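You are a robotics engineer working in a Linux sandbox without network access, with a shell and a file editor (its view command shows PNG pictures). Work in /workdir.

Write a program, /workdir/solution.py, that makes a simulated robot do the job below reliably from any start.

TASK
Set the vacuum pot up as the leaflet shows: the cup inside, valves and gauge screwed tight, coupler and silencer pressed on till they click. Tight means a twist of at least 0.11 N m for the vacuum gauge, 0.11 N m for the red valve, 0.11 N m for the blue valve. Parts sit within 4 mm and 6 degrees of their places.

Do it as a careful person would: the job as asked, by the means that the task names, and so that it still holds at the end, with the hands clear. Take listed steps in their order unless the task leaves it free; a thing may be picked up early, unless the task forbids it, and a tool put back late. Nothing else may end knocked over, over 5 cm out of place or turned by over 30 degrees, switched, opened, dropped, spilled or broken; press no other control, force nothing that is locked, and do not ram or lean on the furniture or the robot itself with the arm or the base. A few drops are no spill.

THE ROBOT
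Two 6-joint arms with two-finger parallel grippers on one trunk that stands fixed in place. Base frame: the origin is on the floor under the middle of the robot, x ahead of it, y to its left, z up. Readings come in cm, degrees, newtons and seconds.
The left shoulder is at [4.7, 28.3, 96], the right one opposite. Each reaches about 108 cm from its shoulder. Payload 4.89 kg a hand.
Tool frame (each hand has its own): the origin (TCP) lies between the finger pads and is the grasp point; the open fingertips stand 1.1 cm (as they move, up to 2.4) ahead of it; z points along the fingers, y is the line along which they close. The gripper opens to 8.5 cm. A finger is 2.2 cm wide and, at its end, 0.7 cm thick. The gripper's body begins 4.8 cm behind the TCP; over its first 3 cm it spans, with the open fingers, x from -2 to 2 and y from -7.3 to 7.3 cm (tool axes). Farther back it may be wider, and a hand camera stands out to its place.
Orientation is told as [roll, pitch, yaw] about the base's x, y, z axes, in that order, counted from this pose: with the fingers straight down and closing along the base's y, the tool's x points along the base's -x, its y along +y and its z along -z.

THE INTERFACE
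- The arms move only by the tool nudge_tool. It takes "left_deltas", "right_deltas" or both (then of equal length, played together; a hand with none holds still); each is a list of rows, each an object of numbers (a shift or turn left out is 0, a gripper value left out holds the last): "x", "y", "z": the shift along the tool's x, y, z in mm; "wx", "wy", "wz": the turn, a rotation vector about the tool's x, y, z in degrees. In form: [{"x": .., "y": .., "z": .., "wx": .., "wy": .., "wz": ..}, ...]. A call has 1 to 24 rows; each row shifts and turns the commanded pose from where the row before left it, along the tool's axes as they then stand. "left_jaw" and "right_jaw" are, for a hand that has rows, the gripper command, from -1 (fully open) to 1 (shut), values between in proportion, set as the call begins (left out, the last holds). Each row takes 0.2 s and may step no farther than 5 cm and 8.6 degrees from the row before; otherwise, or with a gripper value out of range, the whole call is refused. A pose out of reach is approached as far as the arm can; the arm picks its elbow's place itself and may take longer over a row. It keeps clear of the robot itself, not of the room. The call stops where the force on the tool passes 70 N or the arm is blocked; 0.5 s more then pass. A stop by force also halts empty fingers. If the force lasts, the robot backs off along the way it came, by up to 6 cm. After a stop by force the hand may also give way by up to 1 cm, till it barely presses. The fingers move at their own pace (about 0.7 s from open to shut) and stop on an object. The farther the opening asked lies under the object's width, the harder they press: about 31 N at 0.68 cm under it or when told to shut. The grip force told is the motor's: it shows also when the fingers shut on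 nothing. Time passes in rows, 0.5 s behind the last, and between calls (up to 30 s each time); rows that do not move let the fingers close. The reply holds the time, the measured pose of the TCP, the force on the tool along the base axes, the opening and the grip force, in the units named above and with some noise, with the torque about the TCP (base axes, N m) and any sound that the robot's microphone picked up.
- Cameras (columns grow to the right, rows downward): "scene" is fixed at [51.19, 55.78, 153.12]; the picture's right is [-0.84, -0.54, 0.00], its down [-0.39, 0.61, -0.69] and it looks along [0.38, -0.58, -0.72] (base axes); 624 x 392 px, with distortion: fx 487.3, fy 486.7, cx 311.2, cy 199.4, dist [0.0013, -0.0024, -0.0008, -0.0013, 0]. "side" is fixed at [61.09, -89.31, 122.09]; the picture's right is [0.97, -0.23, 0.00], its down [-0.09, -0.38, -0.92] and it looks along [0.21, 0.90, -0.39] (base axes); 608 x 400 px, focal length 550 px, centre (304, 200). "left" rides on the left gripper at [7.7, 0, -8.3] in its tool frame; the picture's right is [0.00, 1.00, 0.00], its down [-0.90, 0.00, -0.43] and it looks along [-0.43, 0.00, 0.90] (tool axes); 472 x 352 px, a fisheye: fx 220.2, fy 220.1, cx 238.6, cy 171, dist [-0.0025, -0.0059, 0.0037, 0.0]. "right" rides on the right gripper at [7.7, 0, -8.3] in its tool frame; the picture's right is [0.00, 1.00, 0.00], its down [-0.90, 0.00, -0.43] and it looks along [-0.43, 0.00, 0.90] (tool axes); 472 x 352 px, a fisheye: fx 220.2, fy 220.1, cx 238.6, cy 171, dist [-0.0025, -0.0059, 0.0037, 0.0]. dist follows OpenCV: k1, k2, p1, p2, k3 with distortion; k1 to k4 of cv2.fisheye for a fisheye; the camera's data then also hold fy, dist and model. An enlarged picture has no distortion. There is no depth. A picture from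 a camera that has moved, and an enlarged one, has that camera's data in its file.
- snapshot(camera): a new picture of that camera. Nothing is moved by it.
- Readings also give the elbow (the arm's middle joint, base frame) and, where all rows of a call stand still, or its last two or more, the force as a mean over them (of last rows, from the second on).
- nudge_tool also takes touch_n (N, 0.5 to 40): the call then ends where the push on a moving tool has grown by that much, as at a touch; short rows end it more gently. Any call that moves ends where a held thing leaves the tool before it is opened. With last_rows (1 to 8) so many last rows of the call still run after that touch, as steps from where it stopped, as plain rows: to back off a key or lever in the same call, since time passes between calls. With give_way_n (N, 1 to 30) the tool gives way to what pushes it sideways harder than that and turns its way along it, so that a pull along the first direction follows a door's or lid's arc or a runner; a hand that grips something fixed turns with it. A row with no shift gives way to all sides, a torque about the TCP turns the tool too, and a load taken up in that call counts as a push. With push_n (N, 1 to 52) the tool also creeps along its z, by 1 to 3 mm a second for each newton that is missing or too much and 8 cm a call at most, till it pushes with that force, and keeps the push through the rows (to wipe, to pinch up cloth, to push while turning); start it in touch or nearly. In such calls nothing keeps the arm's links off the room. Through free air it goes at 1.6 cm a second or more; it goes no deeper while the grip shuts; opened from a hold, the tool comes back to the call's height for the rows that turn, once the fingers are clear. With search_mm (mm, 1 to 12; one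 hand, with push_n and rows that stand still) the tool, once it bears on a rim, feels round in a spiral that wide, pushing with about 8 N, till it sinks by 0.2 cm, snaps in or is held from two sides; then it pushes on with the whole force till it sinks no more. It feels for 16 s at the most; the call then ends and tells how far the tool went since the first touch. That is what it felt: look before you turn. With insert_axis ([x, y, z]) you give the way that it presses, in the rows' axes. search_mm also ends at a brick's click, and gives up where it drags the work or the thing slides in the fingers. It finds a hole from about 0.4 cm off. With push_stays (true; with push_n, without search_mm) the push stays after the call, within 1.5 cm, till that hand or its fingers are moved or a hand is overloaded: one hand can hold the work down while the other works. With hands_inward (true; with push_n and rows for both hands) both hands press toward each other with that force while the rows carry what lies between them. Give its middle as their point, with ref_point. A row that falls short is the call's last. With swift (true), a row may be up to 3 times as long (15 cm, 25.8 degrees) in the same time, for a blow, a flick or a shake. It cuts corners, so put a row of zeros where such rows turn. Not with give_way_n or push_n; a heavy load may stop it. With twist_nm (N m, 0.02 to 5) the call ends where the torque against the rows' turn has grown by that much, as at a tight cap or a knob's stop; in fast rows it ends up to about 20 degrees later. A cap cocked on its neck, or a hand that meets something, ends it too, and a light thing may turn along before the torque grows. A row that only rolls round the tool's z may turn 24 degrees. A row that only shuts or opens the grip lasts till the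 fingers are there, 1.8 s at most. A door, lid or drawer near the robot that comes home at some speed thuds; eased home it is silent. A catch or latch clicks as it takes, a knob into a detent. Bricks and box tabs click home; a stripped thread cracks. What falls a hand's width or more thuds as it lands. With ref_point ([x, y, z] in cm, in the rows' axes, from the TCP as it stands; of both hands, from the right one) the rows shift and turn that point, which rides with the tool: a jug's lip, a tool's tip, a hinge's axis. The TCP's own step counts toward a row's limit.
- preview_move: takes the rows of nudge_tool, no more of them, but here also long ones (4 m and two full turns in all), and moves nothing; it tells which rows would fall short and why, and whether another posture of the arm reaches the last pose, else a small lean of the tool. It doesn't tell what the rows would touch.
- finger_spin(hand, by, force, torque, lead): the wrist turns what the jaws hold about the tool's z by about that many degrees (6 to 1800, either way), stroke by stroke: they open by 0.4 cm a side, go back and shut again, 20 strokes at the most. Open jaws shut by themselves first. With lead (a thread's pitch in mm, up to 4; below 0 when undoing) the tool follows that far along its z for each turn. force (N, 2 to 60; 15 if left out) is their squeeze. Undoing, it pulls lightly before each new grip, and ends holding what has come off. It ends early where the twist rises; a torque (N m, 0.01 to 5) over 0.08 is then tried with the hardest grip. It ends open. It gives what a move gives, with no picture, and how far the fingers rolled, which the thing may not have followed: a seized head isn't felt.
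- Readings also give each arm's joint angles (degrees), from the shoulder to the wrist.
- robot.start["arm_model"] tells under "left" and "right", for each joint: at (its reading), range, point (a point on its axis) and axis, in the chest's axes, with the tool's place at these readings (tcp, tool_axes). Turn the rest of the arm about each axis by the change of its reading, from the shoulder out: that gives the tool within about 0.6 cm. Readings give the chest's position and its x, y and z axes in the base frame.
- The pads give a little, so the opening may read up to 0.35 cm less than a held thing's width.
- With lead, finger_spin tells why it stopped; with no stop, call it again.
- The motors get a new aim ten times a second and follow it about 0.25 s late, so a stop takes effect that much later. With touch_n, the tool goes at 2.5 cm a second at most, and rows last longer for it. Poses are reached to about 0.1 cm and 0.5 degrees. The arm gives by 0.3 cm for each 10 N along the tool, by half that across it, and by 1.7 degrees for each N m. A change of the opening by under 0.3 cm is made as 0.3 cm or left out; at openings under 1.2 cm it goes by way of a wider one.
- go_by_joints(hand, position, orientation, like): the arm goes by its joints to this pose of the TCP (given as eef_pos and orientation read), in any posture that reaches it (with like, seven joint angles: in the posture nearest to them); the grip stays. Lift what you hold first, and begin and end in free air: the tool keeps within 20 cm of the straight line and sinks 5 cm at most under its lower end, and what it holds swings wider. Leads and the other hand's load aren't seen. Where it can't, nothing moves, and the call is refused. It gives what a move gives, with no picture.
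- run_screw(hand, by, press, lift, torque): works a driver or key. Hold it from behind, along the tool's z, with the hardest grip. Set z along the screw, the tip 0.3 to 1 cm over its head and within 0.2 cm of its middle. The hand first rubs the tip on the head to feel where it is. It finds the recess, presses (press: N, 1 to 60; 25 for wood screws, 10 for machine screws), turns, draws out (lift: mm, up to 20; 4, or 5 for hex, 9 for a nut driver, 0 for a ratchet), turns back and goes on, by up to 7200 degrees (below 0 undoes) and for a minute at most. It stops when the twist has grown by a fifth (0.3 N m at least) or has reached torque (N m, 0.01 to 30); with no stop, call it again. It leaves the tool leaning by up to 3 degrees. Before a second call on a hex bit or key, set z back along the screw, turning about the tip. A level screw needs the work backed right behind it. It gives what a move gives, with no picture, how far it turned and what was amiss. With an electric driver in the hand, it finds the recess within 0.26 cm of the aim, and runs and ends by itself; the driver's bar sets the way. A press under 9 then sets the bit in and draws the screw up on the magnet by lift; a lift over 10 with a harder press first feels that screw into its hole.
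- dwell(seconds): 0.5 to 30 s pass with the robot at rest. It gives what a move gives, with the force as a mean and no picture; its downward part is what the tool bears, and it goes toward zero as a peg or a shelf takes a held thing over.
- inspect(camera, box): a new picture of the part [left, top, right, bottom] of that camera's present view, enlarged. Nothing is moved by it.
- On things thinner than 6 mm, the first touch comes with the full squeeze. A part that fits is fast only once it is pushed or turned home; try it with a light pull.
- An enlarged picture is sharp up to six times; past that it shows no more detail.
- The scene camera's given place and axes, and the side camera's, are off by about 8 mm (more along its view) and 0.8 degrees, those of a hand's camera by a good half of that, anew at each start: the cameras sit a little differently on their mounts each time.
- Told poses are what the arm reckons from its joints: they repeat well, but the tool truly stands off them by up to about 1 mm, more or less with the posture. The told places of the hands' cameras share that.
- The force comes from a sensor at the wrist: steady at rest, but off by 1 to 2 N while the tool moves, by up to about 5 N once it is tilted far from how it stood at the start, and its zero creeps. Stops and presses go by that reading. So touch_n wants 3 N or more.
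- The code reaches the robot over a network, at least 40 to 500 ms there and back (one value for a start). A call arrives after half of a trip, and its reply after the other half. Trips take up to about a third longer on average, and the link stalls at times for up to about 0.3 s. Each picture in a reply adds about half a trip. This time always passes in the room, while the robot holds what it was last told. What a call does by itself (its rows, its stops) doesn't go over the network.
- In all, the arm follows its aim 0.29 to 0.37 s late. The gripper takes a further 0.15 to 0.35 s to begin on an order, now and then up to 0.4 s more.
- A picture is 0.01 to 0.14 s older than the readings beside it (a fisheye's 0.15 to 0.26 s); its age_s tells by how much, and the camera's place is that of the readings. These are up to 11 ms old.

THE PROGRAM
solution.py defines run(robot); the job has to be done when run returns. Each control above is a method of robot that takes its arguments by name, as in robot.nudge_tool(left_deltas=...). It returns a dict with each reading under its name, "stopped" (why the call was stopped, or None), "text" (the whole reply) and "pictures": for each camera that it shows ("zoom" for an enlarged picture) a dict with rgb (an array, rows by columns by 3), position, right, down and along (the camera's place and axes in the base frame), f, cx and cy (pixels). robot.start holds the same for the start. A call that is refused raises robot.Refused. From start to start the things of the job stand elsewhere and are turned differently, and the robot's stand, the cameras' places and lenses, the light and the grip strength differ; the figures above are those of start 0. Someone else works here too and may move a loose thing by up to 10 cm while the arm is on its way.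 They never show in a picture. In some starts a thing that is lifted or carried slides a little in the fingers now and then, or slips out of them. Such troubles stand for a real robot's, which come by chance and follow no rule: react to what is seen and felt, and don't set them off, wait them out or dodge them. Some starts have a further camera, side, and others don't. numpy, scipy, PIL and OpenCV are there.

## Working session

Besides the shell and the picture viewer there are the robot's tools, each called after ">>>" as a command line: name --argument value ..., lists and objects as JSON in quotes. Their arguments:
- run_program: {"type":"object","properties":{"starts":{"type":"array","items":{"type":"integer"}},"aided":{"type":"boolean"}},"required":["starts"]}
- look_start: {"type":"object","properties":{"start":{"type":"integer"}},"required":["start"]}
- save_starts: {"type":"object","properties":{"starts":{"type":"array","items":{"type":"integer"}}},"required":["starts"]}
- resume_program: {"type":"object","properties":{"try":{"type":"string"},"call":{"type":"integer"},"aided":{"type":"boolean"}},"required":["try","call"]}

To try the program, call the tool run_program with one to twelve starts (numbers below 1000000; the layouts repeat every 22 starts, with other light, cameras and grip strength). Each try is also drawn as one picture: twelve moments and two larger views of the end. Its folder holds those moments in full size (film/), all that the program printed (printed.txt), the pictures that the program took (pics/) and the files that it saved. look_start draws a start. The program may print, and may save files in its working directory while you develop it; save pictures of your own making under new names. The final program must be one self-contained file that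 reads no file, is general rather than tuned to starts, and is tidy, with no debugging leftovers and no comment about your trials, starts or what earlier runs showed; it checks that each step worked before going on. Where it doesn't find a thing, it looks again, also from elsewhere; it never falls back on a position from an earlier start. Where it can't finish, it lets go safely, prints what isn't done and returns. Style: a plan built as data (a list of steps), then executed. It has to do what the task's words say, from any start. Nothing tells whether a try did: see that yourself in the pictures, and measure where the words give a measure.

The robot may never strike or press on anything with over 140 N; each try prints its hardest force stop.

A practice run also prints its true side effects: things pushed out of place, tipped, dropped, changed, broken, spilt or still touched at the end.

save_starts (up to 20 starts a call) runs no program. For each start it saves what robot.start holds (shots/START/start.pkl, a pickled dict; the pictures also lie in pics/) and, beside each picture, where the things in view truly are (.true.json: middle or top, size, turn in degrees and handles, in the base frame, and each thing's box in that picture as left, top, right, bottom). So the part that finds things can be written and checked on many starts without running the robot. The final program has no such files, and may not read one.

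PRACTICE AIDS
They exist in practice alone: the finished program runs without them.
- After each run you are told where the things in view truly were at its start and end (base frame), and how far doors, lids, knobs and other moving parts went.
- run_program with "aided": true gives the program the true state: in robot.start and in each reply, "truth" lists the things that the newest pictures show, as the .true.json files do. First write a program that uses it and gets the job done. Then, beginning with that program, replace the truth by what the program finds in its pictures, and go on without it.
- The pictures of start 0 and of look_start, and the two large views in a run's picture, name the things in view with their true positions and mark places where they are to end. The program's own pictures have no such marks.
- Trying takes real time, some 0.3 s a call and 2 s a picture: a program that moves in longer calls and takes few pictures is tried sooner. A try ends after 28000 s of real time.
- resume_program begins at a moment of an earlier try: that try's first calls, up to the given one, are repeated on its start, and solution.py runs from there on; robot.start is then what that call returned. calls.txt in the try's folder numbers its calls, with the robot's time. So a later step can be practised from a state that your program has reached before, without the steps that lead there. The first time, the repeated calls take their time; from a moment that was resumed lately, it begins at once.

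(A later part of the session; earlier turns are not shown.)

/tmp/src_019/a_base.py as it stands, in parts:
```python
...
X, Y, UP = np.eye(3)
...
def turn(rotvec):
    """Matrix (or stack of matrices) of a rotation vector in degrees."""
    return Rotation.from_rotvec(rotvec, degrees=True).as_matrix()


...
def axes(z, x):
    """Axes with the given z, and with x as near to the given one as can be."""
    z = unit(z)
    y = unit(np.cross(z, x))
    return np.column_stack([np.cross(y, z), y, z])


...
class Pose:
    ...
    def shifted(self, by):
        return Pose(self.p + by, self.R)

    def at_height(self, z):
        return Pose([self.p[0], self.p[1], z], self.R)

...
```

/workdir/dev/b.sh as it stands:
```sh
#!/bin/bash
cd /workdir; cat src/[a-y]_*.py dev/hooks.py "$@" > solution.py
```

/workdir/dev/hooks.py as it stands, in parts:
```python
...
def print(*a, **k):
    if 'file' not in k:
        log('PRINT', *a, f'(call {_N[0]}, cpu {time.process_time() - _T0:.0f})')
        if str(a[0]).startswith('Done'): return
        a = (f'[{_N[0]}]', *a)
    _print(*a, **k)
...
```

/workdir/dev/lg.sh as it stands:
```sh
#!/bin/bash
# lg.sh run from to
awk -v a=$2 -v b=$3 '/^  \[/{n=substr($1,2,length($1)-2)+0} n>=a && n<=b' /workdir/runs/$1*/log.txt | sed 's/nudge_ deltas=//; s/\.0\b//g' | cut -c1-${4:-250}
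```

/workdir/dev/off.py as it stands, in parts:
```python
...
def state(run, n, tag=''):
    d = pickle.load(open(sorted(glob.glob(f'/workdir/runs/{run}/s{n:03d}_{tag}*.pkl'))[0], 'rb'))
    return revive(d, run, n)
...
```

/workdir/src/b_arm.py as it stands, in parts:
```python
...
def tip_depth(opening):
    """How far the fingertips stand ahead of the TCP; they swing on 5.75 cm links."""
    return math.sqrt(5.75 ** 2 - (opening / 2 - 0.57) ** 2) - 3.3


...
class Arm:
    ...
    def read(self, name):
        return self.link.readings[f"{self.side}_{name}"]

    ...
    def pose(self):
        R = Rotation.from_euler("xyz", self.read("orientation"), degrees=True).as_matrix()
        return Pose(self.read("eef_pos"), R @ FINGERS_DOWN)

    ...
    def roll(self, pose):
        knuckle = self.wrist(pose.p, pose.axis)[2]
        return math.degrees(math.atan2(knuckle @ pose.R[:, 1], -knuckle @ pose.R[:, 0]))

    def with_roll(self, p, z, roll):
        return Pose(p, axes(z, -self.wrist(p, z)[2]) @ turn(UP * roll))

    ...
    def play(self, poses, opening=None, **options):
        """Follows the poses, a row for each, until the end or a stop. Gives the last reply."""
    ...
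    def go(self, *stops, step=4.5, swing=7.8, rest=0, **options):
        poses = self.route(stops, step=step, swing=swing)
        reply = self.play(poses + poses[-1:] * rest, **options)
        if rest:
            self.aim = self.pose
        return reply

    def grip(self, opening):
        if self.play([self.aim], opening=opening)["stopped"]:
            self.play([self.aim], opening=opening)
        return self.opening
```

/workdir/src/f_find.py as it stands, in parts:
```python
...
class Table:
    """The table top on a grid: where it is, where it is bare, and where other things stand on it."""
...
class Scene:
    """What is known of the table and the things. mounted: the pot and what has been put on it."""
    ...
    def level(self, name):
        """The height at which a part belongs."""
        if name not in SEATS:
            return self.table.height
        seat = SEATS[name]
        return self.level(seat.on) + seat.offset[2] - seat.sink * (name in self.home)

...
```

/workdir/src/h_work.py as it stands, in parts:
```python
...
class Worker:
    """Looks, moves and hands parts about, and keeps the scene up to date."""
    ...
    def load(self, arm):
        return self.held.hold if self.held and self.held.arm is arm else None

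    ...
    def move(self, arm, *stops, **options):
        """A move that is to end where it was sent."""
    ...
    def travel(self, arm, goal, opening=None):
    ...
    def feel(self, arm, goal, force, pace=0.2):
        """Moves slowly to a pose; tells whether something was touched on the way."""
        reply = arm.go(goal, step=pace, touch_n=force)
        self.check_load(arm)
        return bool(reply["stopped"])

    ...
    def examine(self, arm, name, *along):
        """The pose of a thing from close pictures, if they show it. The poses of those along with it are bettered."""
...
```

```bash
cd /workdir; dev/lg.sh 021_start4 224 235 420 | grep -v EXAM; grep -h 'finger ' runs/021_start*/log.txt | grep -o '| .*' | sed -E 's/[0-9.]+/N/g' | sort | uniq -c; ls runs/021_start2; tail -5 runs/021_start2/printed.txt | cut -c1-400
```

```text
  [224] 514.4 L nudge_ left=14 [88, 18.4, 94.68] [-0.2, -0.1, -1] F [1, 0.7, 0] M [-0.09, 0.16, 0] w 0 36.1 | 
  [225] 515.8 L nudge_ left=3 [88.05, 18.56, 93.52] [0.2, 0.2, -1] F [0.8, 0.6, 0.7] M [-0.07, 0.13, 0.01] w 0 35.9 | 
  [226] 518.8 L nudge_ left=18 touch_n=3 [88.02, 18.58, 92.72] [0.2, 0.2, -1] F [1.1, -0.5, 0.6] M [0.07, 0.13, 0.02] w 0 35.9 | stopped in row 12 (left hand): the force on the tool changed by as much as was asked; the commanded pose now lies on the row's line, as far along as the tool got
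  [227] 520.1 L nudge_ left=3 [88.02, 18.59, 93.32] [0.2, 0.2, -1] F [0.8, 0.2, 0] M [-0.02, 0.14, 0] w 0 35.8 | 
  [228] 521.7 L nudge_ left=1 jaw=0.2 [88.02, 18.59, 93.32] [0.2, 0.2, -1] F [0.7, 0.2, -0.3] M [-0.01, 0.11, 0.01] w 3.39 0 | 
  [229] 523.8 L nudge_ left=7 touch_n=5 [88.02, 18.56, 91.17] [0.2, 0.2, -1] F [1.1, 0.6, -0.2] M [-0.07, 0.17, 0.01] w 3.39 0.2 | 
  [230] 525.1 L nudge_ left=3 [88.01, 18.57, 91.18] [0.2, 0.2, -1] F [0.8, 0.7, -0.1] M [-0.08, 0.12, 0] w 3.39 0.1 | 
  [231] 555.5 L finger by=400 force=15 torque=0.17 lead=1 [87.97, 18.56, 91.16] [1, 0.4, -40.6] F [1, 0.6, 0.1] M [-0.08, 0.16, 0] w 3.25 0 | fingers rolled: 400 / strokes: 4
  [232] 556.8 L nudge_ left=3 [87.96, 18.58, 91.08] [1, 0.4, -40.6] F [0.9, 0.3, 0.4] M [-0.04, 0.14, 0.01] w 3.25 0 | 
  [233] 589.7 L finger by=400 force=15 torque=0.17 lead=1 [88.03, 18.48, 91.39] [1.3, -0.3, 19.4] F [0.7, 0.3, 0.1] M [-0.06, 0.08, 0.02] w 0.84 44.5 | fingers rolled: 300 / strokes: 3 / stopped: the grip shut on nothing
  [234] 591.4 L nudge_ left=5 [88.08, 18.47, 94.55] [1.3, -0.4, 19.4] F [0.7, 0.6, -5.2] M [-0.16, -0.02, -0.01] w 0.84 44.6 | 
  [235] 596 L nudge_ left=17 [88.08, 22.49, 97.55] [-0.3, -14.5, -90.8] F [1.3, 0.5, -4.9] M [-0.14, 0.28, -0.02] w 0.81 44.9 | 
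     41 | fingers rolled: N / strokes: N
      2 | fingers rolled: N / strokes: N / stopped: the grip shut on nothing
     38 | fingers rolled: N / strokes: N / stopped: the twist at the wrist rose to the torque asked for
calls.txt
film
film.png
log.txt
pics
printed.txt
s042_plan.pkl
s042_update.pkl
s047_examinepot.pkl
s051_examinecup.pkl
s051_plan.pkl
s061_inhand.pkl
s071_examinecup.pkl
s071_plan.pkl
s077_examinepot.pkl
s081_examinegas.pkl
s081_plan.pkl
s091_inhand.pkl
s102_examinegas.pkl
s102_plan.pkl
s107_examinegas.pkl
s111_examinelid.pkl
s111_plan.pkl
s121_inhand.pkl
s133_examinegas.pkl
s133_examinelid.pkl
s133_plan.pkl
s138_examineblu.pkl
s138_plan.pkl
s147_inhand.pkl
s152_plan.pkl
s157_examinelid.pkl
s161_examineblu.pkl
s161_plan.pkl
s172_inhand.pkl
s186_examineblu.pkl
s186_examinelid.pkl
s211_examineblu.pkl
s211_examinelid.pkl
s211_plan.pkl
s216_examinelid.pkl
s220_examinered.pkl
s220_plan.pkl
s231_inhand.pkl
s244_examinelid.pkl
s244_examinered.pkl
s268_examinelid.pkl
s268_examinered.pkl
s268_plan.pkl
s272_examinelid.pkl
s276_examinegau.pkl
s276_plan.pkl
s286_inhand.pkl
s298_examinegau.pkl
s298_examinelid.pkl
s321_examinegau.pkl
s321_examinelid.pkl
s321_plan.pkl
s340_plan.pkl
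s340_update.pkl
s345_examinered.pkl
s349_examinecou.pkl
s349_plan.pkl
s360_inhand.pkl
s375_examinecou.pkl
s375_examinered.pkl
s390_examinecou.pkl
s390_examinered.pkl
s390_plan.pkl
s395_examineblu.pkl
s400_examinesil.pkl
s400_plan.pkl
s410_inhand.pkl
s423_examineblu.pkl
s423_examinesil.pkl
s439_examineblu.pkl
s439_examinesil.pkl
solution.py
v003.pkl
v005.pkl
v007.pkl
v008.pkl
v011.pkl
v013.pkl
v015.pkl
v016.pkl
v018.pkl
v019.pkl
v021.pkl
v022.pkl
v024.pkl
v025.pkl
v028.pkl
v029.pkl
v031.pkl
v032.pkl
v034.pkl
v035.pkl
v045.pkl
v047.pkl
v049.pkl
v051.pkl
v054.pkl
v061.pkl
v062.pkl
v069.pkl
v071.pkl
v075.pkl
v077.pkl
v079.pkl
v081.pkl
v084.pkl
v091.pkl
v092.pkl
v100.pkl
v102.pkl
v105.pkl
v107.pkl
v109.pkl
v111.pkl
v114.pkl
v121.pkl
v122.pkl
v129.pkl
v130.pkl
v132.pkl
v133.pkl
v136.pkl
v138.pkl
v141.pkl
v148.pkl
v155.pkl
v157.pkl
v159.pkl
v161.pkl
v164.pkl
v172.pkl
v173.pkl
v182.pkl
v183.pkl
v185.pkl
v186.pkl
v207.pkl
v208.pkl
v210.pkl
v211.pkl
v214.pkl
v216.pkl
v218.pkl
v220.pkl
v223.pkl
v231.pkl
v232.pkl
v240.pkl
v241.pkl
v243.pkl
v244.pkl
v264.pkl
v265.pkl
v267.pkl
v268.pkl
v270.pkl
v272.pkl
v274.pkl
v276.pkl
v279.pkl
v286.pkl
v287.pkl
v294.pkl
v295.pkl
v297.pkl
v298.pkl
v317.pkl
v318.pkl
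v320.pkl
v321.pkl
v323.pkl
v324.pkl
v326.pkl
v327.pkl
v329.pkl
v330.pkl
v333.pkl
v334.pkl
v336.pkl
v337.pkl
v339.pkl
v340.pkl
v343.pkl
v345.pkl
v347.pkl
v349.pkl
v352.pkl
v360.pkl
v361.pkl
v371.pkl
v372.pkl
v374.pkl
v375.pkl
v386.pkl
v387.pkl
v389.pkl
v390.pkl
v393.pkl
v395.pkl
v398.pkl
v400.pkl
v403.pkl
v410.pkl
v411.pkl
v419.pkl
v420.pkl
v422.pkl
v423.pkl
v435.pkl
v436.pkl
v438.pkl
v439.pkl
[321] Trouble with the silencer clicked onto the blue valve: the silencer can't be taken where it lies.
[442] END cpu 274
```

```bash
cd /workdir; grep -v '^  \[' runs/021_start5/log.txt | awk '/PRINT Done: the gauge/{f=1} f' | grep -v '^SEARCH' | sed -n 1,26p | cut -c1-200; dev/lg.sh 021_start5 370 382 260 | grep -v EXAM
```

```text
PRINT Done: the gauge tight on the black stud. (call 317, cpu 210)
PLAN coupler left cost 3.15 chord 0.8 w 2.0 open 2.7 tilt 21/74 roll -140/-10 slack 4.5/20.2 room 0.12/0.38 [-2.13 -0.57  2.09] to [90.68 35.57 88.82] 8s
EXAMINE red valve [90.85 35.67 87.37] t0 ERR [-0.05 -0.03  0.07] dt0 0.45+0.85 moved 0.16 v319 v321
EXAMINE coupler [79.59 -9.77 75.  ] t90 ERR [-0.01  0.03  0.  ] dt0 0.65+0.78 moved 0.10 v323 v325
PLAN coupler left cost 3.07 chord 0.8 w 2.0 open 2.7 tilt 21/74 roll -138/-10 slack 4.4/20.2 room 0.12/0.43 [-2.13 -0.57  2.09] to [90.64 35.51 88.82] 5s
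CONFIRM coupler [79.58 -9.78 74.92] t90 ERR [-0.02  0.02 -0.08] dt0 v328
CONFIRM red valve [90.88 35.65 87.23] t0 ERR [-0.02 -0.05 -0.07] dt0 v336
INHAND False before coupler [90.52 35.6  93.97] t0 ERR [0.02 0.1  0.07] dt0 | after coupler [90.52 35.6  93.97] t0 ERR [0.02 0.1  0.07] dt0 v337
EXAMINE red valve [90.88 35.73 87.31] t0 ERR [-0.02  0.03  0.01] dt0 0.33+0.86 moved 0.11 v344 v347
EXAMINE coupler [90.69 35.51 91.17] t0 ERR [-0.01  0.01 -0.03] dt0 0.42+0.87 moved 0.08 v345 v348
EXAMINE red valve [90.89 35.68 87.3 ] t0 ERR [-0.01 -0.02  0.  ] dt0 0.30+0.83 moved 0.10 v359 v362
EXAMINE coupler [90.73 35.56 91.05] t0 ERR [ 0.03  0.06 -0.05] dt0 0.33+0.74 moved 0.09 v360 v363
PRINT Done: the coupler clicked onto the red valve. (call 363, cpu 247)
PLAN silencer left cost 2.75 chord 1.2 w 1.8 open 3.0 tilt 13/84 roll 151/0 slack 1.8/29.6 room 0.63/0.51 [-2.13  0.04  1.39] to [83.42 38.3  88.82] 8s
EXAMINE blue valve [83.44 38.56 87.31] t0 ERR [-0.06  0.06  0.01] dt0 0.51+0.80 moved 0.10 v365 v367
EXAMINE silencer [ 75.54 -22.52  74.84] t98 ERR [-0.06  0.08  0.04] dt0 0.83+0.86 moved 0.17 v370 v372
PLAN silencer left cost 2.74 chord 1.2 w 1.8 open 3.0 tilt 13/84 roll 149/-1 slack 1.8/29.4 room 0.63/0.55 [-2.13  0.01  1.39] to [83.4  38.31 88.82] 5s
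CONFIRM silencer [ 75.54 -22.53  74.71] t98 ERR [-0.06  0.07 -0.09] dt0 v375
TROUBLE the silencer slipped out of the fingers @ check_load<move<travel<insert<<genexpr><seat
PRINT Trouble with the silencer clicked onto the blue valve: the silencer slipped out of the fingers. (call 381, cpu 265)
TROUBLE the silencer is not to be seen @ find<seat<run<run<<module><_run_code
PRINT Trouble with the silencer clicked onto the blue valve: the silencer is not to be seen. (call 458, cpu 281)
TROUBLE the silencer is not to be seen @ find<seat<run<run<<module><_run_code
PRINT Trouble with the silencer clicked onto the blue valve: the silencer is not to be seen. (call 535, cpu 294)
TROUBLE the silencer is not to be seen @ find<seat<run<run<<module><_run_code
PRINT Trouble with the silencer clicked onto the blue valve: the silencer is not to be seen. (call 611, cpu 305)
  [371] 1167 L nudge_ left=12 [71.88, -21.36, 84.72] [0.1, -15, -17.6] F [-0.5, 0.2, 0] M [-0.05, 0, 0.02] w 8.48 0.1 | 
PLAN silencer left cost 2.74 chord 1.2 w 1.8 open 3 tilt 13/84 roll 149/-1 slack 1.8/29.4 room 0.63/0.55 [-2.13  0.01  1.39] to [83.4  38.31 88.82] 5s
  [373] 1175.6 L nudge_ left=1 jaw=0.31 [71.88, -21.36, 84.72] [0.1, -14.9, -17.7] F [-0.4, 0.5, -0.1] M [-0.09, 0.01, 0.02] w 3 0 | 
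  [374] 1181.2 L nudge_ left=24 [74.67, -22.43, 80.73] [-0.1, 12.8, 174.9] F [-0.5, 0.1, 0.1] M [-0.04, -0.02, 0.04] w 3 0.1 | 
CONFIRM silencer [ 75.54 -22.53  74.71] t98 ERR [-0.06  0.07 -0.09] dt0 v375
  [376] 1183.5 L nudge_ left=3 [75.06, -22.53, 79.3] [-0.1, 12.8, 174.4] F [-0.3, 0.6, 0.2] M [-0.11, 0.01, 0.02] w 3 0.1 | 
  [377] 1185.9 L nudge_ left=8 touch_n=5 [75.61, -22.51, 76.93] [0, 13.2, 174.4] F [-1, 0.2, 0.7] M [-0.05, -0.05, 0.02] w 3 0 | 
  [378] 1187.5 L nudge_ left=1 jaw=1 [75.61, -22.5, 76.92] [0, 13.2, 174.4] F [-0.6, 0.5, 0.7] M [-0.09, 0.02, 0.02] w 1.81 37.9 | 
  [379] 1188.7 L nudge_ left=2 [75.61, -22.5, 76.92] [0, 13.2, 174.4] F [-0.9, 0, 0.5] M [-0.03, -0.04, 0.03] w 1.81 37.6 | 
  [380] 1190.5 L nudge_ left=5 [75.61, -22.5, 79.37] [0, 13.2, 174.4] F [-0.2, 0.4, -0.3] M [-0.08, 0.03, 0.01] w 1.81 38.1 | 
  [381] 1194.2 L nudge_ left=24 [76.72, -2.55, 93.07] [27.9, 23.6, -119.1] F [-0.4, 0.2, 0.3] M [-0.05, 0.05, 0.03] w 0 30.3 | heard: thud / stopped in row 15 (left hand): the held thing left the tool; the commanded pose is now the measured one
TROUBLE the silencer slipped out of the fingers @ check_load<move<travel<insert<<genexpr><seat
PRINT Trouble with the silencer clicked onto the blue valve: the silencer slipped out of the fingers. (call 381, cpu 265)
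  [382] 1199 L nudge_ left=20 [81.98, 14.01, 104.09] [-0.1, 0.1, -0.2] F [-0.4, -0.5, 0.4] M [0.04, -0.03, 0] w 0 30.5 | heard: thud, thud
```

```bash
cd /workdir; for s in 2 3 6 7 8; do echo "== $s"; grep -E '^(PLAN|INHAND|TROUBLE).*(silencer|coupler|clear way)' runs/021_start$s/log.txt | uniq | cut -c1-190 | sed -E 's/INHAND (True|False) before (.*) \| after.*/IH \1 \2/' | head -${N:-14}; done
```

```text
== 2
PLAN silencer NONE 2s
PLAN silencer NONE 3s
TROUBLE the silencer can't be taken where it lies @ plan<set_aside<make_room<prepare<seat<run
TROUBLE the silencer can't be taken where it lies @ make_room<prepare<seat<run<run<<module>
PLAN coupler right cost 1.63 chord 1.8 w 2.0 open 3.2 tilt 14/74 roll -7/163 slack 25.9/27.9 room 0.45/0.73 [-1.92  0.    2.01] to [ 81.51 -14.11  88.91] 10s
PLAN coupler right cost 1.49 chord 1.8 w 2.0 open 3.2 tilt 14/74 roll -7/148 slack 25.7/25.2 room 0.58/0.65 [-1.92  0.    2.01] to [ 81.5  -14.1   88.91] 6s
IH False coupler [ 81.5  -14.12  93.98] t0 ERR [ 0.1   0.18 -0.22] dt-4
PLAN silencer left cost 2.11 chord 1.2 w 1.8 open 3.0 tilt 12/84 roll 9/0 slack 14.5/11.3 room 0.63/0.49 [-2.13 -0.02  1.39] to [ 88.26 -10.19  88.91] 10s
PLAN silencer left cost 2.12 chord 1.2 w 1.8 open 3.0 tilt 12/84 roll 10/2 slack 14.8/12.2 room 0.63/0.44 [-2.13 -0.01  1.39] to [86.67 -9.85 88.91] 4s
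IH False silencer [86.58 -9.79 93.68] t0 ERR [-0.02  0.01  0.08] dt-1
== 3
PLAN coupler left cost 1.24 chord 1.8 w 2.0 open 3.2 tilt 1/84 roll -70/3 slack 4.1/23.3 room 0.49/0.70 [-2.13 -0.01  1.69] to [80.01  1.85 88.77] 13s
PLAN coupler left cost 1.33 chord 1.8 w 2.0 open 3.2 tilt 5/84 roll -64/3 slack 3.4/23.2 room 0.58/0.69 [-2.13  0.    1.69] to [80.02  1.81 88.77] 5s
IH False coupler [80.02  1.86 93.97] t0 ERR [ 0.22 -0.24 -0.03] dt-9
PLAN silencer right cost 3.33 chord 1.2 w 1.8 open 2.5 tilt 39/84 roll -3/-5 slack 7.7/22.9 room 0.14/0.22 [-2.02 -0.68  1.39] to [81.01 -5.82 88.77] 2s
PLAN silencer right cost 3.42 chord 1.2 w 1.8 open 2.5 tilt 38/84 roll -3/-10 slack 8.0/18.7 room 0.11/0.28 [-2.02 -0.68  1.39] to [81.26 -5.84 88.77] 2s
TROUBLE there is no clear way for the arm @ plan_way<travel<insert<<genexpr><seat<run
IH False silencer [ 71.25 -17.77  77.18] t121 ERR [ 0.05 -0.07 -0.12] dt0
PLAN silencer right cost 3.15 chord 1.2 w 1.8 open 2.5 tilt 40/84 roll -3/-10 slack 6.9/18.7 room 0.21/0.24 [-2.02 -0.67  1.39] to [81.43 -5.99 88.77] 2s
PLAN silencer right cost 3.35 chord 1.2 w 1.8 open 2.5 tilt 38/84 roll -4/-9 slack 7.7/18.9 room 0.14/0.29 [-2.03 -0.65  1.39] to [81.28 -5.82 88.77] 1s
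TROUBLE there is no clear way for the arm @ plan_way<travel<insert<<genexpr><seat<run
IH False silencer [ 71.16 -17.89  77.2 ] t121 ERR [-0.14 -0.09 -0.1 ] dt1
PLAN silencer right cost 3.30 chord 1.2 w 1.8 open 2.5 tilt 39/84 roll -4/-9 slack 7.4/18.8 room 0.16/0.28 [-2.03 -0.65  1.39] to [81.35 -5.73 88.77] 3s
PLAN silencer right cost 3.52 chord 1.2 w 1.8 open 2.5 tilt 37/84 roll -3/-10 slack 8.4/18.8 room 0.07/0.28 [-2.03 -0.67  1.39] to [81.27 -5.83 88.77] 2s
TROUBLE there is no clear way for the arm @ plan_way<travel<insert<<genexpr><seat<run
== 6
PLAN silencer left cost 2.26 chord 1.2 w 1.8 open 3.0 tilt 12/84 roll -80/1 slack 23.6/17.1 room 0.63/0.56 [-2.13 -0.02  1.39] to [85.62 -3.46 88.87] 15s
PLAN silencer left cost 2.26 chord 1.2 w 1.8 open 3.0 tilt 13/84 roll -79/1 slack 23.5/17.1 room 0.63/0.56 [-2.13 -0.01  1.39] to [85.62 -3.44 88.87] 6s
IH False silencer [85.69 -3.45 93.56] t0 ERR [-0.01  0.05  0.16] dt-1
PLAN coupler right cost 1.31 chord 1.8 w 2.0 open 3.2 tilt 4/84 roll -126/-4 slack 30.4/26.1 room 0.58/0.77 [-2.13 -0.    1.69] to [79.15 -7.75 88.87] 3s
PLAN coupler right cost 1.32 chord 1.8 w 2.0 open 3.2 tilt 4/84 roll -127/-4 slack 30.5/26.1 room 0.58/0.77 [-2.13  0.    1.69] to [79.14 -7.71 88.87] 3s
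IH False coupler [79.15 -7.72 93.99] t0 ERR [-0.05 -0.02 -0.01] dt0
== 7
TROUBLE there is no clear way for the arm @ plan_way<travel<pick<seat<run<run
PLAN silencer NONE 2s
PLAN silencer right cost 0.71 chord 1.4 w 1.8 open 3.0 tilt 6/7 roll -54/-10 slack 12.2/17.7 room 0.63/1.34 [-1.92  0.   -0.02] to [ 76.7  -27.66  75.09] 3s
PLAN silencer right cost 0.71 chord 1.4 w 1.8 open 3.0 tilt 7/6 roll -54/-10 slack 12.0/17.7 room 0.63/1.34 [-1.92  0.   -0.02] to [ 76.7  -27.66  75.09] 4s
IH False silencer [ 74.96 -28.    76.81] t98 ERR [-0.04  0.    0.11] dt-2
PLAN silencer NONE 3s
PLAN silencer right cost 0.48 chord 1.4 w 1.8 open 3.0 tilt 6/7 roll -10/-9 slack 17.7/7.8 room 0.63/1.34 [-1.92 -0.01 -0.02] to [ 86.71 -27.7   75.09] 3s
PLAN silencer right cost 0.48 chord 1.4 w 1.8 open 3.0 tilt 7/6 roll -9/-9 slack 17.4/7.8 room 0.63/1.34 [-1.92 -0.   -0.02] to [ 86.71 -27.7   75.09] 3s
IH False silencer [ 85.   -28.08  76.83] t98 ERR [0.   0.02 0.03] dt-0
PLAN silencer NONE 1s
PLAN silencer right cost 0.64 chord 1.4 w 1.8 open 3.0 tilt 6/7 roll -8/-10 slack 7.8/17.7 room 0.63/1.34 [-1.92  0.01 -0.02] to [ 76.7  -27.66  75.09] 3s
PLAN silencer right cost 0.64 chord 1.4 w 1.8 open 3.0 tilt 7/6 roll -9/-10 slack 7.6/17.7 room 0.63/1.34 [-1.92  0.   -0.02] to [ 76.7  -27.66  75.09] 2s
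IH False silencer [ 74.94 -27.97  76.91] t98 ERR [0.04 0.03 0.11] dt-0
PLAN silencer NONE 3s
== 8
PLAN silencer NONE 2s
PLAN silencer right cost 1.33 chord 1.4 w 1.8 open 3.0 tilt 7/8 roll -60/139 slack 14.6/11.8 room 0.63/2.18 [-2.29  0.    1.  ] to [ 88.25 -20.8   74.96] 3s
PLAN silencer right cost 1.33 chord 1.4 w 1.8 open 3.0 tilt 7/8 roll -60/139 slack 14.5/11.8 room 0.63/2.19 [-2.29 -0.04  1.  ] to [ 88.25 -20.8   74.96] 4s
TROUBLE the silencer slipped out of the fingers @ check_load<move<travel<set_down<set_aside<make_room
PLAN coupler left cost 1.71 chord 1.2 w 2.0 open 3.2 tilt 25/64 roll 76/49 slack 7.8/22.6 room 0.48/0.76 [-1.93  0.    2.4 ] to [89.42 41.49 88.82] 16s
PLAN coupler left cost 2.01 chord 1.2 w 2.0 open 3.2 tilt 25/64 roll 75/49 slack 7.7/22.6 room 0.39/0.75 [-1.93 -0.    2.4 ] to [89.38 41.53 88.82] 10s
IH False coupler [89.45 41.45 94.  ] t0 ERR [-0.05  0.05  0.  ] dt-2
PLAN silencer NONE 1s
PLAN silencer right cost 1.25 chord 1.4 w 1.8 open 3.0 tilt 7/6 roll 0/142 slack 18.5/5.2 room 0.63/1.08 [-1.92  0.07  0.48] to [ 86.13 -12.68  74.96] 4s
PLAN silencer right cost 1.26 chord 1.4 w 1.8 open 3.0 tilt 7/8 roll -2/139 slack 11.8/11.4 room 0.63/2.20 [-2.29  0.1   1.  ] to [ 86.13 -12.68  74.96] 3s
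IH False silencer [ 84.95 -14.    76.78] t98 ERR [-0.05 -0.1  -0.12] dt0
PLAN silencer NONE 2s
PLAN silencer right cost 0.65 chord 1.4 w 1.8 open 3.0 tilt 7/6 roll -37/-9 slack 4.7/8.5 room 0.63/1.36 [-1.92  0.08 -0.02] to [ 84.68 -21.56  74.96] 3s
PLAN silencer right cost 0.65 chord 1.4 w 1.8 open 3.0 tilt 5/8 roll -39/-9 slack 9.8/15.6 room 0.63/1.31 [-1.98 -0.26  0.5 ] to [ 84.68 -21.56  74.97] 3s
```

```bash
cd /workdir; for f in runs/021_start*/log.txt runs/019_start*/log.txt; do grep -B3 'held thing left' $f | grep '^  \[' | sed 's/nudge_ //; s/ F \[[^]]*\] M \[[^]]*\]//; s/the commanded pose.*//' | cut -c1-190 | tail -n +1 | sed "s|^|$(echo $f | cut -c6-15) |" | awk 'NR%4==3 || NR%4==0'; done
```

```text
021_start3   [88] 204.4 L left=2 [77.74, 31.83, 76.54] [0.1, 0.3, 44.6] w 1.8 39.7 | 
021_start3   [89] 205.8 L left=5 [77.74, 31.84, 78.96] [0.0, 0.3, 44.6] w 0.0 31.6 | stopped in row 5 (left hand): the held thing left the tool; 
021_start5   [380] 1190.5 L left=5 [75.61, -22.5, 79.37] [0.0, 13.2, 174.4] w 1.81 38.1 | 
021_start5   [381] 1194.2 L left=24 [76.72, -2.55, 93.07] [27.9, 23.6, -119.1] w 0.0 30.3 | heard: thud / stopped in row 15 (left hand): the held thing left the tool; 
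021_start6   [152] 356.2 L left=2 [68.65, 19.3, 76.81] [0.0, 25.4, -15.4] w 2.79 42.4 | 
021_start6   [153] 357.8 L left=5 [68.62, 19.32, 79.34] [0.0, 25.4, -15.4] w 0.0 33.8 | stopped in row 5 (left hand): the held thing left the tool; 
021_start8   [171] 392.9 L left=5 [72.87, -3.4, 79.82] [0.0, 54.5, -169.4] w 2.81 33.1 | 
021_start8   [172] 394.7 L left=24 [72.86, -3.39, 91.32] [0.0, 54.6, -169.5] w 0.0 23.2 | stopped in row 5 (left hand): the held thing left the tool; 
021_start8   [397] 1209.9 R right=5 [78.98, -21.17, 79.62] [0.2, 8.1, 69.2] w 1.8 33.0 | 
021_start8   [398] 1212.8 R right=24 [82.17, -21.39, 79.46] [-2.3, -1.1, -9.2] w 0.0 26.5 | stopped in row 11 (right hand): the held thing left the tool; 
021_start8   [794] 2051.7 R right=5 [78.6, -23.52, 79.44] [-0.1, 7.7, 14.3] w 1.8 32.6 | 
021_start8   [795] 2053.2 R right=5 [86.39, -19.6, 78.84] [0.1, 7.2, 15.5] w 0.0 24.0 | stopped in row 5 (right hand): the held thing left the tool; 
019_start1   [238] 520.3 L left=7 touch_n=5 [83.1, 29.14, 91.12] [0.0, 0.3, 5.7] w 3.4 0.2 | 
019_start1   [239] 522.9 L left=1 jaw=0.55 [83.09, 29.11, 91.12] [-0.1, 0.3, 5.7] w 2.89 0.1 | stopped in row 1 (left hand): the held thing left the tool; 
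019_start1   [418] 1098.7 L left=7 touch_n=5 [86.62, 36.3, 91.07] [0.1, 0.0, 11.0] w 3.4 0.0 | 
019_start1   [419] 1101.4 L left=1 jaw=0.55 [86.62, 36.28, 91.12] [0.2, 0.1, 10.8] w 1.97 1.9 | stopped in row 1 (left hand): the held thing left the tool; 
019_start4   [180] 351.6 R right=5 [85.83, -33.41, 80.83] [-0.1, -11.9, -14.8] w 2.35 44.9 | 
019_start4   [181] 353.3 R right=17 [85.83, -33.06, 92.7] [-0.1, -12.1, -14.3] w 0.0 36.6 | stopped in row 5 (right hand): the held thing left the tool; 
019_start4   [217] 415.6 R right=2 [85.65, -33.25, 78.44] [0.0, -12.1, -14.7] w 2.35 44.7 | 
019_start4   [218] 417.2 R right=5 [85.69, -33.2, 80.93] [-0.1, -12.1, -14.7] w 0.0 36.2 | stopped in row 5 (right hand): the held thing left the tool; 
```

```bash
cd /workdir; grep -h -E '^INHAND' runs/021_start*/log.txt | sed -E 's/INHAND (True|False) before ([a-z ]+) \[.*ERR (\[[^]]*\]) (dt[-0-9]+) \| after.*ERR (\[[^]]*\]) (dt[-0-9]+).*/\1 \2 \3 \4 -> \5 \6/' | awk '{ s=$0; gsub(/[][]/," ",s); n=split(s,a," "); big=0; for(i=2;i<=n;i++){ if(a[i]=="->") break; if (a[i] ~ /^-?[0-9.]+$/ && (a[i]>0.2||a[i]<-0.2)) big=1; if (a[i] ~ /^dt/) {d=substr(a[i],3)+0; if (d>3||d<-3) big=1} } if (big || $1=="True") print }'; grep -c '^INHAND' runs/021_start*/log.txt | paste -sd' '
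```

```text
True gauge [0.19 0.04 0.08] dt-7 -> [0.04 0.02 0.3 ] dt-3
False gauge [ 0.14 -0.05  0.28] dt-6 -> [ 0.14 -0.05  0.28] dt-6
False gauge [0.16 0.16 0.05] dt-6 -> [0.16 0.16 0.05] dt-6
False gasket [0.03 0.03 0.26] dt-2 -> [0.03 0.03 0.26] dt-2
False coupler [ 0.1   0.18 -0.22] dt-4 -> [ 0.1   0.18 -0.22] dt-4
False coupler [ 0.22 -0.24 -0.03] dt-9 -> [ 0.22 -0.24 -0.03] dt-9
False red valve [ 0.02 -0.    0.25] dt0 -> [ 0.02 -0.    0.25] dt0
True red valve [-0.18 -0.08  0.34] dt11 -> [0.09 0.12 0.05] dt7
True red valve [ 0.1   0.06 -0.03] dt24 -> [ 0.07  0.1  -0.03] dt1
True lid [ 0.07 -0.09  0.59] dt0 -> [ 0.09 -0.09  0.08] dt0
True blue valve [ 0.02  0.13 -0.1 ] dt-1 -> [ 0.05  0.21 -0.08] dt5
False silencer [-0.02 -0.07 -0.12] dt-4 -> [-0.02 -0.07 -0.12] dt-4
runs/021_start1/log.txt:18 runs/021_start2/log.txt:9 runs/021_start3/log.txt:12 runs/021_start4/log.txt:25 runs/021_start5/log.txt:7 runs/021_start6/log.txt:8 runs/021_start7/log.txt:21 runs/021_start8/log.txt:21
```

```bash
cd /workdir; ls dev | paste -sd' '; cat dev/off.py; cat src/c_view.py | sed -n 1,207p | grep -n "^def \|^class \|    def " | paste -sd' '
```

```text
b.sh cal1.py cal2.py dim1.py dim2.py e1.py e10.py e11.py e12.py e13.py e2.py e3.py e4.py e5.py e6.py e7.py e8.py e9.py f1.py hooks.py hooks_old.py lay.py lg.sh lib0.py mountL0.npy off.py sheet.py sr.py t1.py t10.py t11.py t12.py t2.py t3.py t4.py t5.py t6.py t7.py t8.py t9.py vis0.py x.py
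import glob, sys
exec(''.join(open(f).read() for f in sorted(glob.glob('/workdir/src/[a-y]_*.py'))))
import pickle, time
np.set_printoptions(suppress=True, linewidth=200, precision=3)
def load(f, mount=None):
    d = pickle.load(open(f, 'rb'))
    if 'png' in d['pic']: d['pic']['rgb'] = cv2.imdecode(d['pic']['png'], 1)
    v = View(d['pic'], Pose(*d['tool']), d['opening'], d['mount'] if mount is None else mount, d.get('cast', np.zeros(3))); v.d = d; v.name = f.split('/')[-1][:-4]
    return v
def ring(c, r, n=60, a0=0, a1=360):
    a = np.radians(a0 + (np.arange(n) + .5) * (a1 - a0) / n)
    return np.array(c) + r * np.stack([np.cos(a), np.sin(a), 0 * a], 1), np.stack([-np.sin(a), np.cos(a), 0 * a], 1)
def img(v, pts=(), gain=1.4, sc=1.0, col=(255, 255, 0), label=None):
    im = cv2.resize(np.clip(v.rgb * gain, 0, 255).astype(np.uint8), None, fx=sc, fy=sc, interpolation=cv2.INTER_CUBIC if sc > 1 else cv2.INTER_AREA)
    for P in pts:
        for p in (v.project(P) + .5) * sc - .5: cv2.circle(im, tuple(np.round(np.clip(p, -1e3, 1e4) * 16).astype(int)), 12, col, -1, cv2.LINE_AA, 4)
    cv2.putText(im, label or getattr(v, 'name', ''), (3, 12), 0, .42, (255, 255, 255))
    return im
def sheet(ims, out='/tmp/a.png', cols=3):
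    h = max(i.shape[0] for i in ims); w = max(i.shape[1] for i in ims); rows = -(-len(ims) // cols)
    S = np.zeros((rows * h, cols * w, 3), np.uint8)
    for k, i in enumerate(ims): S[(k // cols) * h:(k // cols) * h + i.shape[0], (k % cols) * w:(k % cols) * w + i.shape[1]] = i
    cv2.imwrite(out, S[:, :, ::-1])
def plane(v, O, U, W, ru, rw, px, step=.5, gain=1.4):
    a = np.arange(ru[0], ru[1], px); b = np.arange(rw[0], rw[1], px)
    im = np.clip(sample(v.rgb, v.project(np.array(O, float) + a[None, :, None] * np.array(U) + b[:, None, None] * np.array(W))) * gain, 0, 255).astype(np.uint8); ov = im.copy()
    for a in np.arange(np.ceil(ru[0] / step) * step, ru[1], step):
        x = int(round((a - ru[0]) / px)); cv2.line(ov, (x, 0), (x, im.shape[0]), (255, 255, 0), 1); cv2.putText(im, '%g' % round(a, 2), (x + 2, 10), 0, .35, (255, 255, 0))
    for a in np.arange(np.ceil(rw[0] / step) * step, rw[1], step):
        y = int(round((a - rw[0]) / px)); cv2.line(ov, (0, y), (im.shape[1], y), (255, 255, 0), 1); cv2.putText(im, '%g' % round(a, 2), (0, y - 2), 0, .35, (255, 255, 0))
    return cv2.addWeighted(im, .78, ov, .22, 0)
def runviews(n, pat='*'): return [load(f) for f in sorted(glob.glob(f'/workdir/runs/{n}*/v*{pat}.pkl'))]

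NAMES = {'pot': 'vacuum pot', 'gasket': 'gasket', 'lid': 'pot lid', 'cup': 'silicone cup', 'gauge': 'vacuum gauge', 'red valve': 'red valve', 'blue valve': 'blue valve', 'silencer': 'silencer', 'coupler': 'hose coupler', 'board': 'fittings board'}
def views(n, run='006'):
    vs = runviews(f'{run}_start{n}'); m = {v.d['side']: v.d['mount'] for v in vs}
    for v in vs: v.remount(m[v.d['side']])
    if run == '006':
        for side in m:
            c = colour_cast([v for v in vs if v.d['side'] == side and v.name.endswith('sur')][1])
            for v in vs:
                if v.d['side'] == side: v.tints -= np.float32(c); v.cast = c
    return vs
def drawn(v, shape, pose, others=(), crop=None, **kw):
    pts, _ = visible_edges(shape, pose, v, list(others) + [(fingers(round(v.opening, 1)), v.tool @ FINGER_FRAME)])
    return img(v, [pose(pts)] if len(pts) else [], **kw)
def boxmid(name, pose):
    h = SHAPES[name].hull; return pose((h.min(0) + h.max(0)) / 2)
def drawn(v, shape, pose, others=(), **kw):
    e = Fit(shape, pose, [v], list(others), np.ones(6)).cues()[1]
    return img(v, [pose(e[0][1])] if e else [], **kw)
def V(run, name): return load(glob.glob(f'/workdir/runs/{run}*/{name}.pkl')[0]) if '_' in run else None
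def state(run, n, tag=''):
    d = pickle.load(open(sorted(glob.glob(f'/workdir/runs/{run}/s{n:03d}_{tag}*.pkl'))[0], 'rb'))
    return revive(d, run, n)
def revive(d, run, n):
    ups = [f for f in sorted(glob.glob(f'/workdir/runs/{run}/s*_update.pkl')) if int(f.split('/')[-1][1:].split('_')[0]) <= n]
    t = Table.__new__(Table); t.__dict__.update(pickle.load(open(ups[-1], 'rb'))['table'])
    sc = Scene(t); sc.poses = {k: Pose(*v) for k, v in d['poses'].items()}; sc.mounted = d['mounted']; sc.home = d['home']
    d['scene'] = sc; d['V'] = [load(f'/workdir/runs/{run}/{v}.pkl') for v in d.get('views', [])]
    for k in ('guess', 'found'):
        if k in d: d[k] = Pose(*d[k])
    return d
def states(pattern, tag):
    for f in sorted(glob.glob(f'/workdir/runs/{pattern}/s*_{tag}*.pkl')):
        run, n = f.split('/')[-2], int(f.split('/')[-1][1:].split('_')[0])
        d = revive(pickle.load(open(f, 'rb')), run, n); d['id'] = f'{run}:{n}'; yield d
7:class View: 10:    def __init__(self, picture, tool, opening, mount, cast): 22:    def remount(self, mount): 27:    def project(self, points): 31:    def pixels(self, length, at): 35:    def shows(self, pixels, border=3): 38:    def soft(self, sigma): 43:    def normals(self, points, tangents): 49:    def find_edges(self, pixels, normals, reach): 62:    def edge_score(self, pixels, normals, scale): 70:def sample(image, pixels): 75:def camera_of(tool): 79:def enlarge(arm, point, radius): 92:def search(score, start, spread, rounds=8, batch=240): 105:def polish(outline, start, reaches, prior, tolerance=0.0): 119:        def misses(x): 138:def line(a, b, count): 144:def joined(pieces): 148:def pad_outline(opening, signs): 161:def mount_from_fingers(shots): 169:    def score(shifts, scale): 176:    def outline(mount): 188:def colour_cast(view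): 197:def calibrate(arm):
```

```bash
cd /workdir; cat dev/t10.py; cat dev/t12.py | head -30; python - <<'E'
import pickle,glob
d=pickle.load(open('shots/0/start.pkl','rb'))
print(d['arm_model']['left']['range'], d['arm_model']['right']['range'])
E
sed -n 185,190p runs/021_start2/calls.txt | cut -c1-150; dev/lg.sh 021_start2 184 196 150 | cut -c1-150
```

```text
from t5 import *
for n in map(int,sys.argv[1:]):
    sc=scene_of(n); link=Link(FakeRobot(n)); arms=[Arm(link,s) for s in SIDES]
    for name in ('cup','gasket','lid'):
        tg=list(seat_targets(sc,arms[0] if sc.poses['pot'].p[1]>0 else arms[1],name))
        sc.poses[name]=min(tg,key=lambda t:t[1])[0]; sc.mounted.append(name)
    t0=time.time(); sl=max(stud_slack(sc,a) for a in arms)
    if sl>STUD_SLACK+.3: print(n,'no slide %.1f'%sl); continue
    try: s=plan_slide(sc,arms)
    except Trouble as e: print(n,e); continue
    tool=sc.poses['lid']@s.hold.tool
    print(n,'slack %.1f'%sl,s.arm.side,s.track[0].round(0),s.shift.round(0),s.blocked,'cost %.1f chord %.1f tilt %d askew %d tip %.2f  %.0fs'%(s.cost,s.hold.chord,between(tool.axis,-UP),min(between(tool.R[:,1],s.shift),between(tool.R[:,1],-s.shift)),s.hold.tool(UP*2.41)[2],time.time()-t0),flush=True)
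from off import *
for d in states(sys.argv[1],'examine'):
    name=d['name']; sc=d['scene']
    if name in sc.mounted or SHAPES[name].radius>5: continue
    t=d['truth'][NAMES[name]]; c=np.array(t['centre']); t0=time.time()
    a=sc.refit(name,d['guess'],d['V'],thorough=True); t1=time.time(); sc.poses[name]=d['guess']
    b=sc.search(name,d['V'],2.5)
    f=lambda s:'none' if s.pose is None else 'e%.2f dt%3.0f %.2f+%.2f'%(np.linalg.norm(boxmid(name,s.pose)-c),between(s.pose.axis,UP)-t['tilt'],s.colour,s.outline)
    print(d['id'][4:].ljust(11),name[:6].ljust(6),'t%3d'%t['tilt'],'guess e%.1f'%np.linalg.norm(boxmid(name,d['guess'])-c),'|',f(a),'|',f(b) if f(a)!=f(b) else '=','%.0f/%.0fs'%(t1-t0,time.time()-t1),flush=True)
[[-170.0, 170.0], [-95.0, 112.0], [0.0, 0.0], [2.0, 164.0], [-66.0, 273.0], [-170.0, 170.0], [-175.0, 175.0]] [[-170.0, 170.0], [-95.0, 112.0], [0.0, 0.0], [2.0, 164.0], [-66.0, 273.0], [-170.0, 170.0], [-175.0, 175.0]]
185 442.4 s inspect
186 442.7 s inspect
187 451.7 s nudge_tool
188 453.1 s nudge_tool
189 454.9 s nudge_tool
190 459.0 s nudge_tool
  [184] 442.2 L nudge_ left=9 [86.02, -3.06, 96.36] [-0.1, -27.5, -82.5] F [1.6, 0.8, 1.2] M [-0.05, 0.24, -0.14] w 8.53 0.1 | 
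EXAMINE lid [ 86.56 -13.62  84.88] t1 ERR [0.16 0.08 0.18] dt1 0.56+0.83 moved 1.02 v182 v185
EXAMINE blue valve [87.03 -8.9  87.83] t1 ERR [0.03 0.   0.23] dt1 0.51+0.83 moved 1.10 v183 v186
  [187] 451.7 L nudge_ left=18 [47.81, 52.26, 105.06] [0.2, -0.2, 0] F [0.3, -0.2, 0.5] M [0.04, 0.07, -0.04] w 8.53 0.1 | 
  [188] 453.1 L nudge_ left=3 [48.03, 52.56, 104.95] [0, 0.2, 0] F [0.4, -0.1, 0.5] M [0.02, 0.08, -0.02] w 8.53 0.1 | 
  [189] 454.9 R nudge_ right=1 jaw=1 [48.04, -52.44, 105.26] [-0.3, 0.3, -0.1] F [-0.1, -0.1, -0.3] M [0.03, 0.01, 0] w 0 32.9 | 
  [190] 459 R nudge_ right=16 [87.01, -9.1, 94.71] [0, 0, 7.1] F [-0.1, -0.4, -0.4] M [0.09, 0, 0] w 0 32.7 | 
  [191] 460.4 R nudge_ right=3 [86.93, -9.2, 93.55] [0, -0.1, 7.1] F [0.1, -0.2, 0.1] M [0.05, 0.02, -0.01] w 0 33.5 | 
  [192] 463.5 R nudge_ right=18 touch_n=3 [86.94, -9.2, 92.71] [0, -0.1, 7.1] F [0.2, 0, 0.7] M [0.01, 0.05, 0.02] w 0 33 | stopped in row 12 (right h
  [193] 464.9 R nudge_ right=3 [86.93, -9.2, 93.33] [0, -0.1, 7.1] F [-0.2, -0.3, -0.3] M [0.07, -0.01, -0.01] w 0 32.5 | 
  [194] 466.5 R nudge_ right=1 jaw=0.2 [86.94, -9.2, 93.32] [0, -0.1, 7.1] F [-0.3, -0.2, -0.3] M [0.06, -0.03, -0.01] w 3.4 0.1 | 
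  [195] 468.7 R nudge_ right=7 touch_n=5 [86.92, -9.22, 91.08] [0, -0.1, 7.1] F [0.1, 0, 0.1] M [0.01, 0.03, 0.02] w 3.4 0 | 
  [196] 470.1 R nudge_ right=3 [86.92, -9.22, 91.11] [0, -0.1, 7.1] F [0, 0.2, 0.1] M [0, 0.01, 0.02] w 3.4 0 | 
```

```bash
cd /workdir; cat > dev/resume.py <<'E'


def revived(robot, folder, dump, update):
    w = Worker(robot); d = pickle.loads(bytes.fromhex(dump))
    w.scene = Scene(Table(d['height'], [], [])); w.scene.table.to_clutter = w.scene.table.to_clutter + 50
    w.scene.poses = {k: Pose(*v) for k, v in d['poses'].items()}; w.scene.mounted = d['mounted']; w.scene.home = d['home']
    for a in w.arms: a.mount, a.cast = d['cams'][a.side]
    return w
E
cat > dev/mkdump.py <<'E'
from off import *
run, n, tag = sys.argv[1], int(sys.argv[2]), sys.argv[3]
d = state(run, n, tag); sc = d['scene']
if 'found' in d: sc.poses[d['name']] = d['found'].at_height(sc.level(d['name'])) if d['name'] in sc.mounted else d['found']
cams = {}
for f in sorted(glob.glob(f'/workdir/runs/{run}/v0[0-4]*.pkl')):
    v = pickle.load(open(f, 'rb')); cams[v['side']] = (v['mount'], v['cast'])
print('DUMP =', repr(pickle.dumps(dict(height=sc.table.height, poses={k: (p.p, p.R) for k, p in sc.poses.items()}, mounted=sc.mounted, home=sc.home, cams=cams)).hex()))
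E
cd dev; python mkdump.py 021_start2 186 examineblu > /tmp/dump.py; cat > /tmp/exp.py <<'E'

def run(robot):
    w = revived(robot, '', DUMP, None); arm = w.arms[1]; name = 'blue valve'; pose = w.scene.poses[name]
    point = pose.p + UP * (2.6 + tip_depth(2.2))
    first = np.clip(arm.roll(Pose(point, axes(-UP, pose.R[:, 0]))) % 180 - 180, -166, -14)
    start, end = arm.with_roll(point, -UP, first), arm.with_roll(point - 0.1 * UP, -UP, first + 180)
    w.travel(arm, start.shifted(3.5 * UP), 4.3)
    w.feel(arm, start, 5, pace=0.35)
    for k in range(8):
        w.move(arm, start)
        arm.grip(0); arm.play([arm.aim] * 3)
        r = arm.go(end, swing=7.6, twist_nm=0.05)
        arm.play([arm.aim] * 3)
        if r['stopped']:
            for j in range(14):
                arm.play([arm.aim @ Pose(np.zeros(3), turn(UP * 2.5))] * 3)
                if abs(arm.read('moment')[2]) > 0.6: break
            arm.grip(4.3); break
        arm.grip(4.3)
    w.move(arm, arm.aim.shifted(3.5 * UP))
    w.examine(arm, name)
E
cd ..; dev/b.sh dev/resume.py /tmp/dump.py /tmp/exp.py
```

```text
(no output)
```

>>> resume_program --try "021_start2" --call 188 --aided true

```text
start 2: the program crashed; ended at 619 s after 61 calls; force stops 0; side effects: none; picture: runs/022_start2/film.png
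truly, at the start (base frame, cm): vacuum pot middle [86.3, -14.7, 78.2], turned -90.0 degrees; silicone cup middle [78.6, 0.6, 77.0], turned -48.0 degrees; gasket middle [86.4, 18.9, 74.9], turned -104.0 degrees; pot lid middle [89.1, -33.3, 75.8], turned -86.0 degrees; red valve middle [68.7, 15.7, 75.0], turned -179.0 degrees; blue valve middle [89.7, 4.8, 75.0], turned 84.0 degrees; vacuum gauge middle [74.3, -36.4, 76.7], turned -13.0 degrees; hose coupler middle [74.4, -17.5, 75.2], turned 18.0 degrees; silencer middle [66.0, 2.0, 74.8], turned 55.0 degrees; thumb nut middle [82.5, 52.0, 85.3], turned -90.0 degrees; clogged roller middle [82.5, 52.0, 80.7], turned -90.0 degrees; fittings board middle [70.3, -17.0, 74.9], turned -90.0 degrees
truly, at the end (base frame, cm): vacuum pot middle [86.3, -13.9, 78.2], turned -90.0 degrees; silicone cup middle [86.3, -14.0, 77.9], turned -49.0 degrees; gasket middle [86.2, -13.8, 82.7], turned -108.0 degrees; pot lid middle [86.1, -13.7, 84.7], turned -131.0 degrees; red valve middle [68.7, 15.7, 75.0], turned -179.0 degrees; blue valve middle [87.1, -9.1, 87.3], turned 149.0 degrees; vacuum gauge middle [74.3, -36.4, 76.7], turned -13.0 degrees; hose coupler middle [74.4, -17.5, 75.2], turned 18.0 degrees; silencer middle [66.0, 2.0, 74.8], turned 55.0 degrees; fittings board middle [70.3, -17.0, 74.9], turned -90.0 degrees; vacuum pot leaflet middle [111.1, -11.2, 87.3], turned -92.0 degrees; thumb nut middle [82.5, 52.0, 85.3], turned -90.0 degrees; scrap tray middle [75.0, 64.0, 75.6], turned -90.0 degrees; clogged roller middle [82.5, 52.0, 80.7], turned -90.0 degrees
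Traceback (most recent call last):
  File "solution.py", line 2156, in run
    w.examine(arm, name)
    ~~~~~~~~~^^^^^^^^^^^
  File "solution.py", line 1609, in examine
    shots.append([self.glance(arm, each) for each in names])
                  ~~~~~~~~~~~^^^^^^^^^^^
  File "solution.py", line 1595, in glance
    return enlarge(arm, (pose or self.scene.poses[name])(shape.middle), min(shape.radius + 1.6, 11))
  File "solution.py", line 2051, in enlarge
    v = _enlarge(arm, point, radius)
  File "solution.py", line 347, in enlarge
    lens = arm.link.robot.start["pictures"][arm.side]
           ~~~~~~~~~~~~~~~~~~~~~~~~~~~~~~~~^^^^^^^^^^
KeyError: 'right'
```

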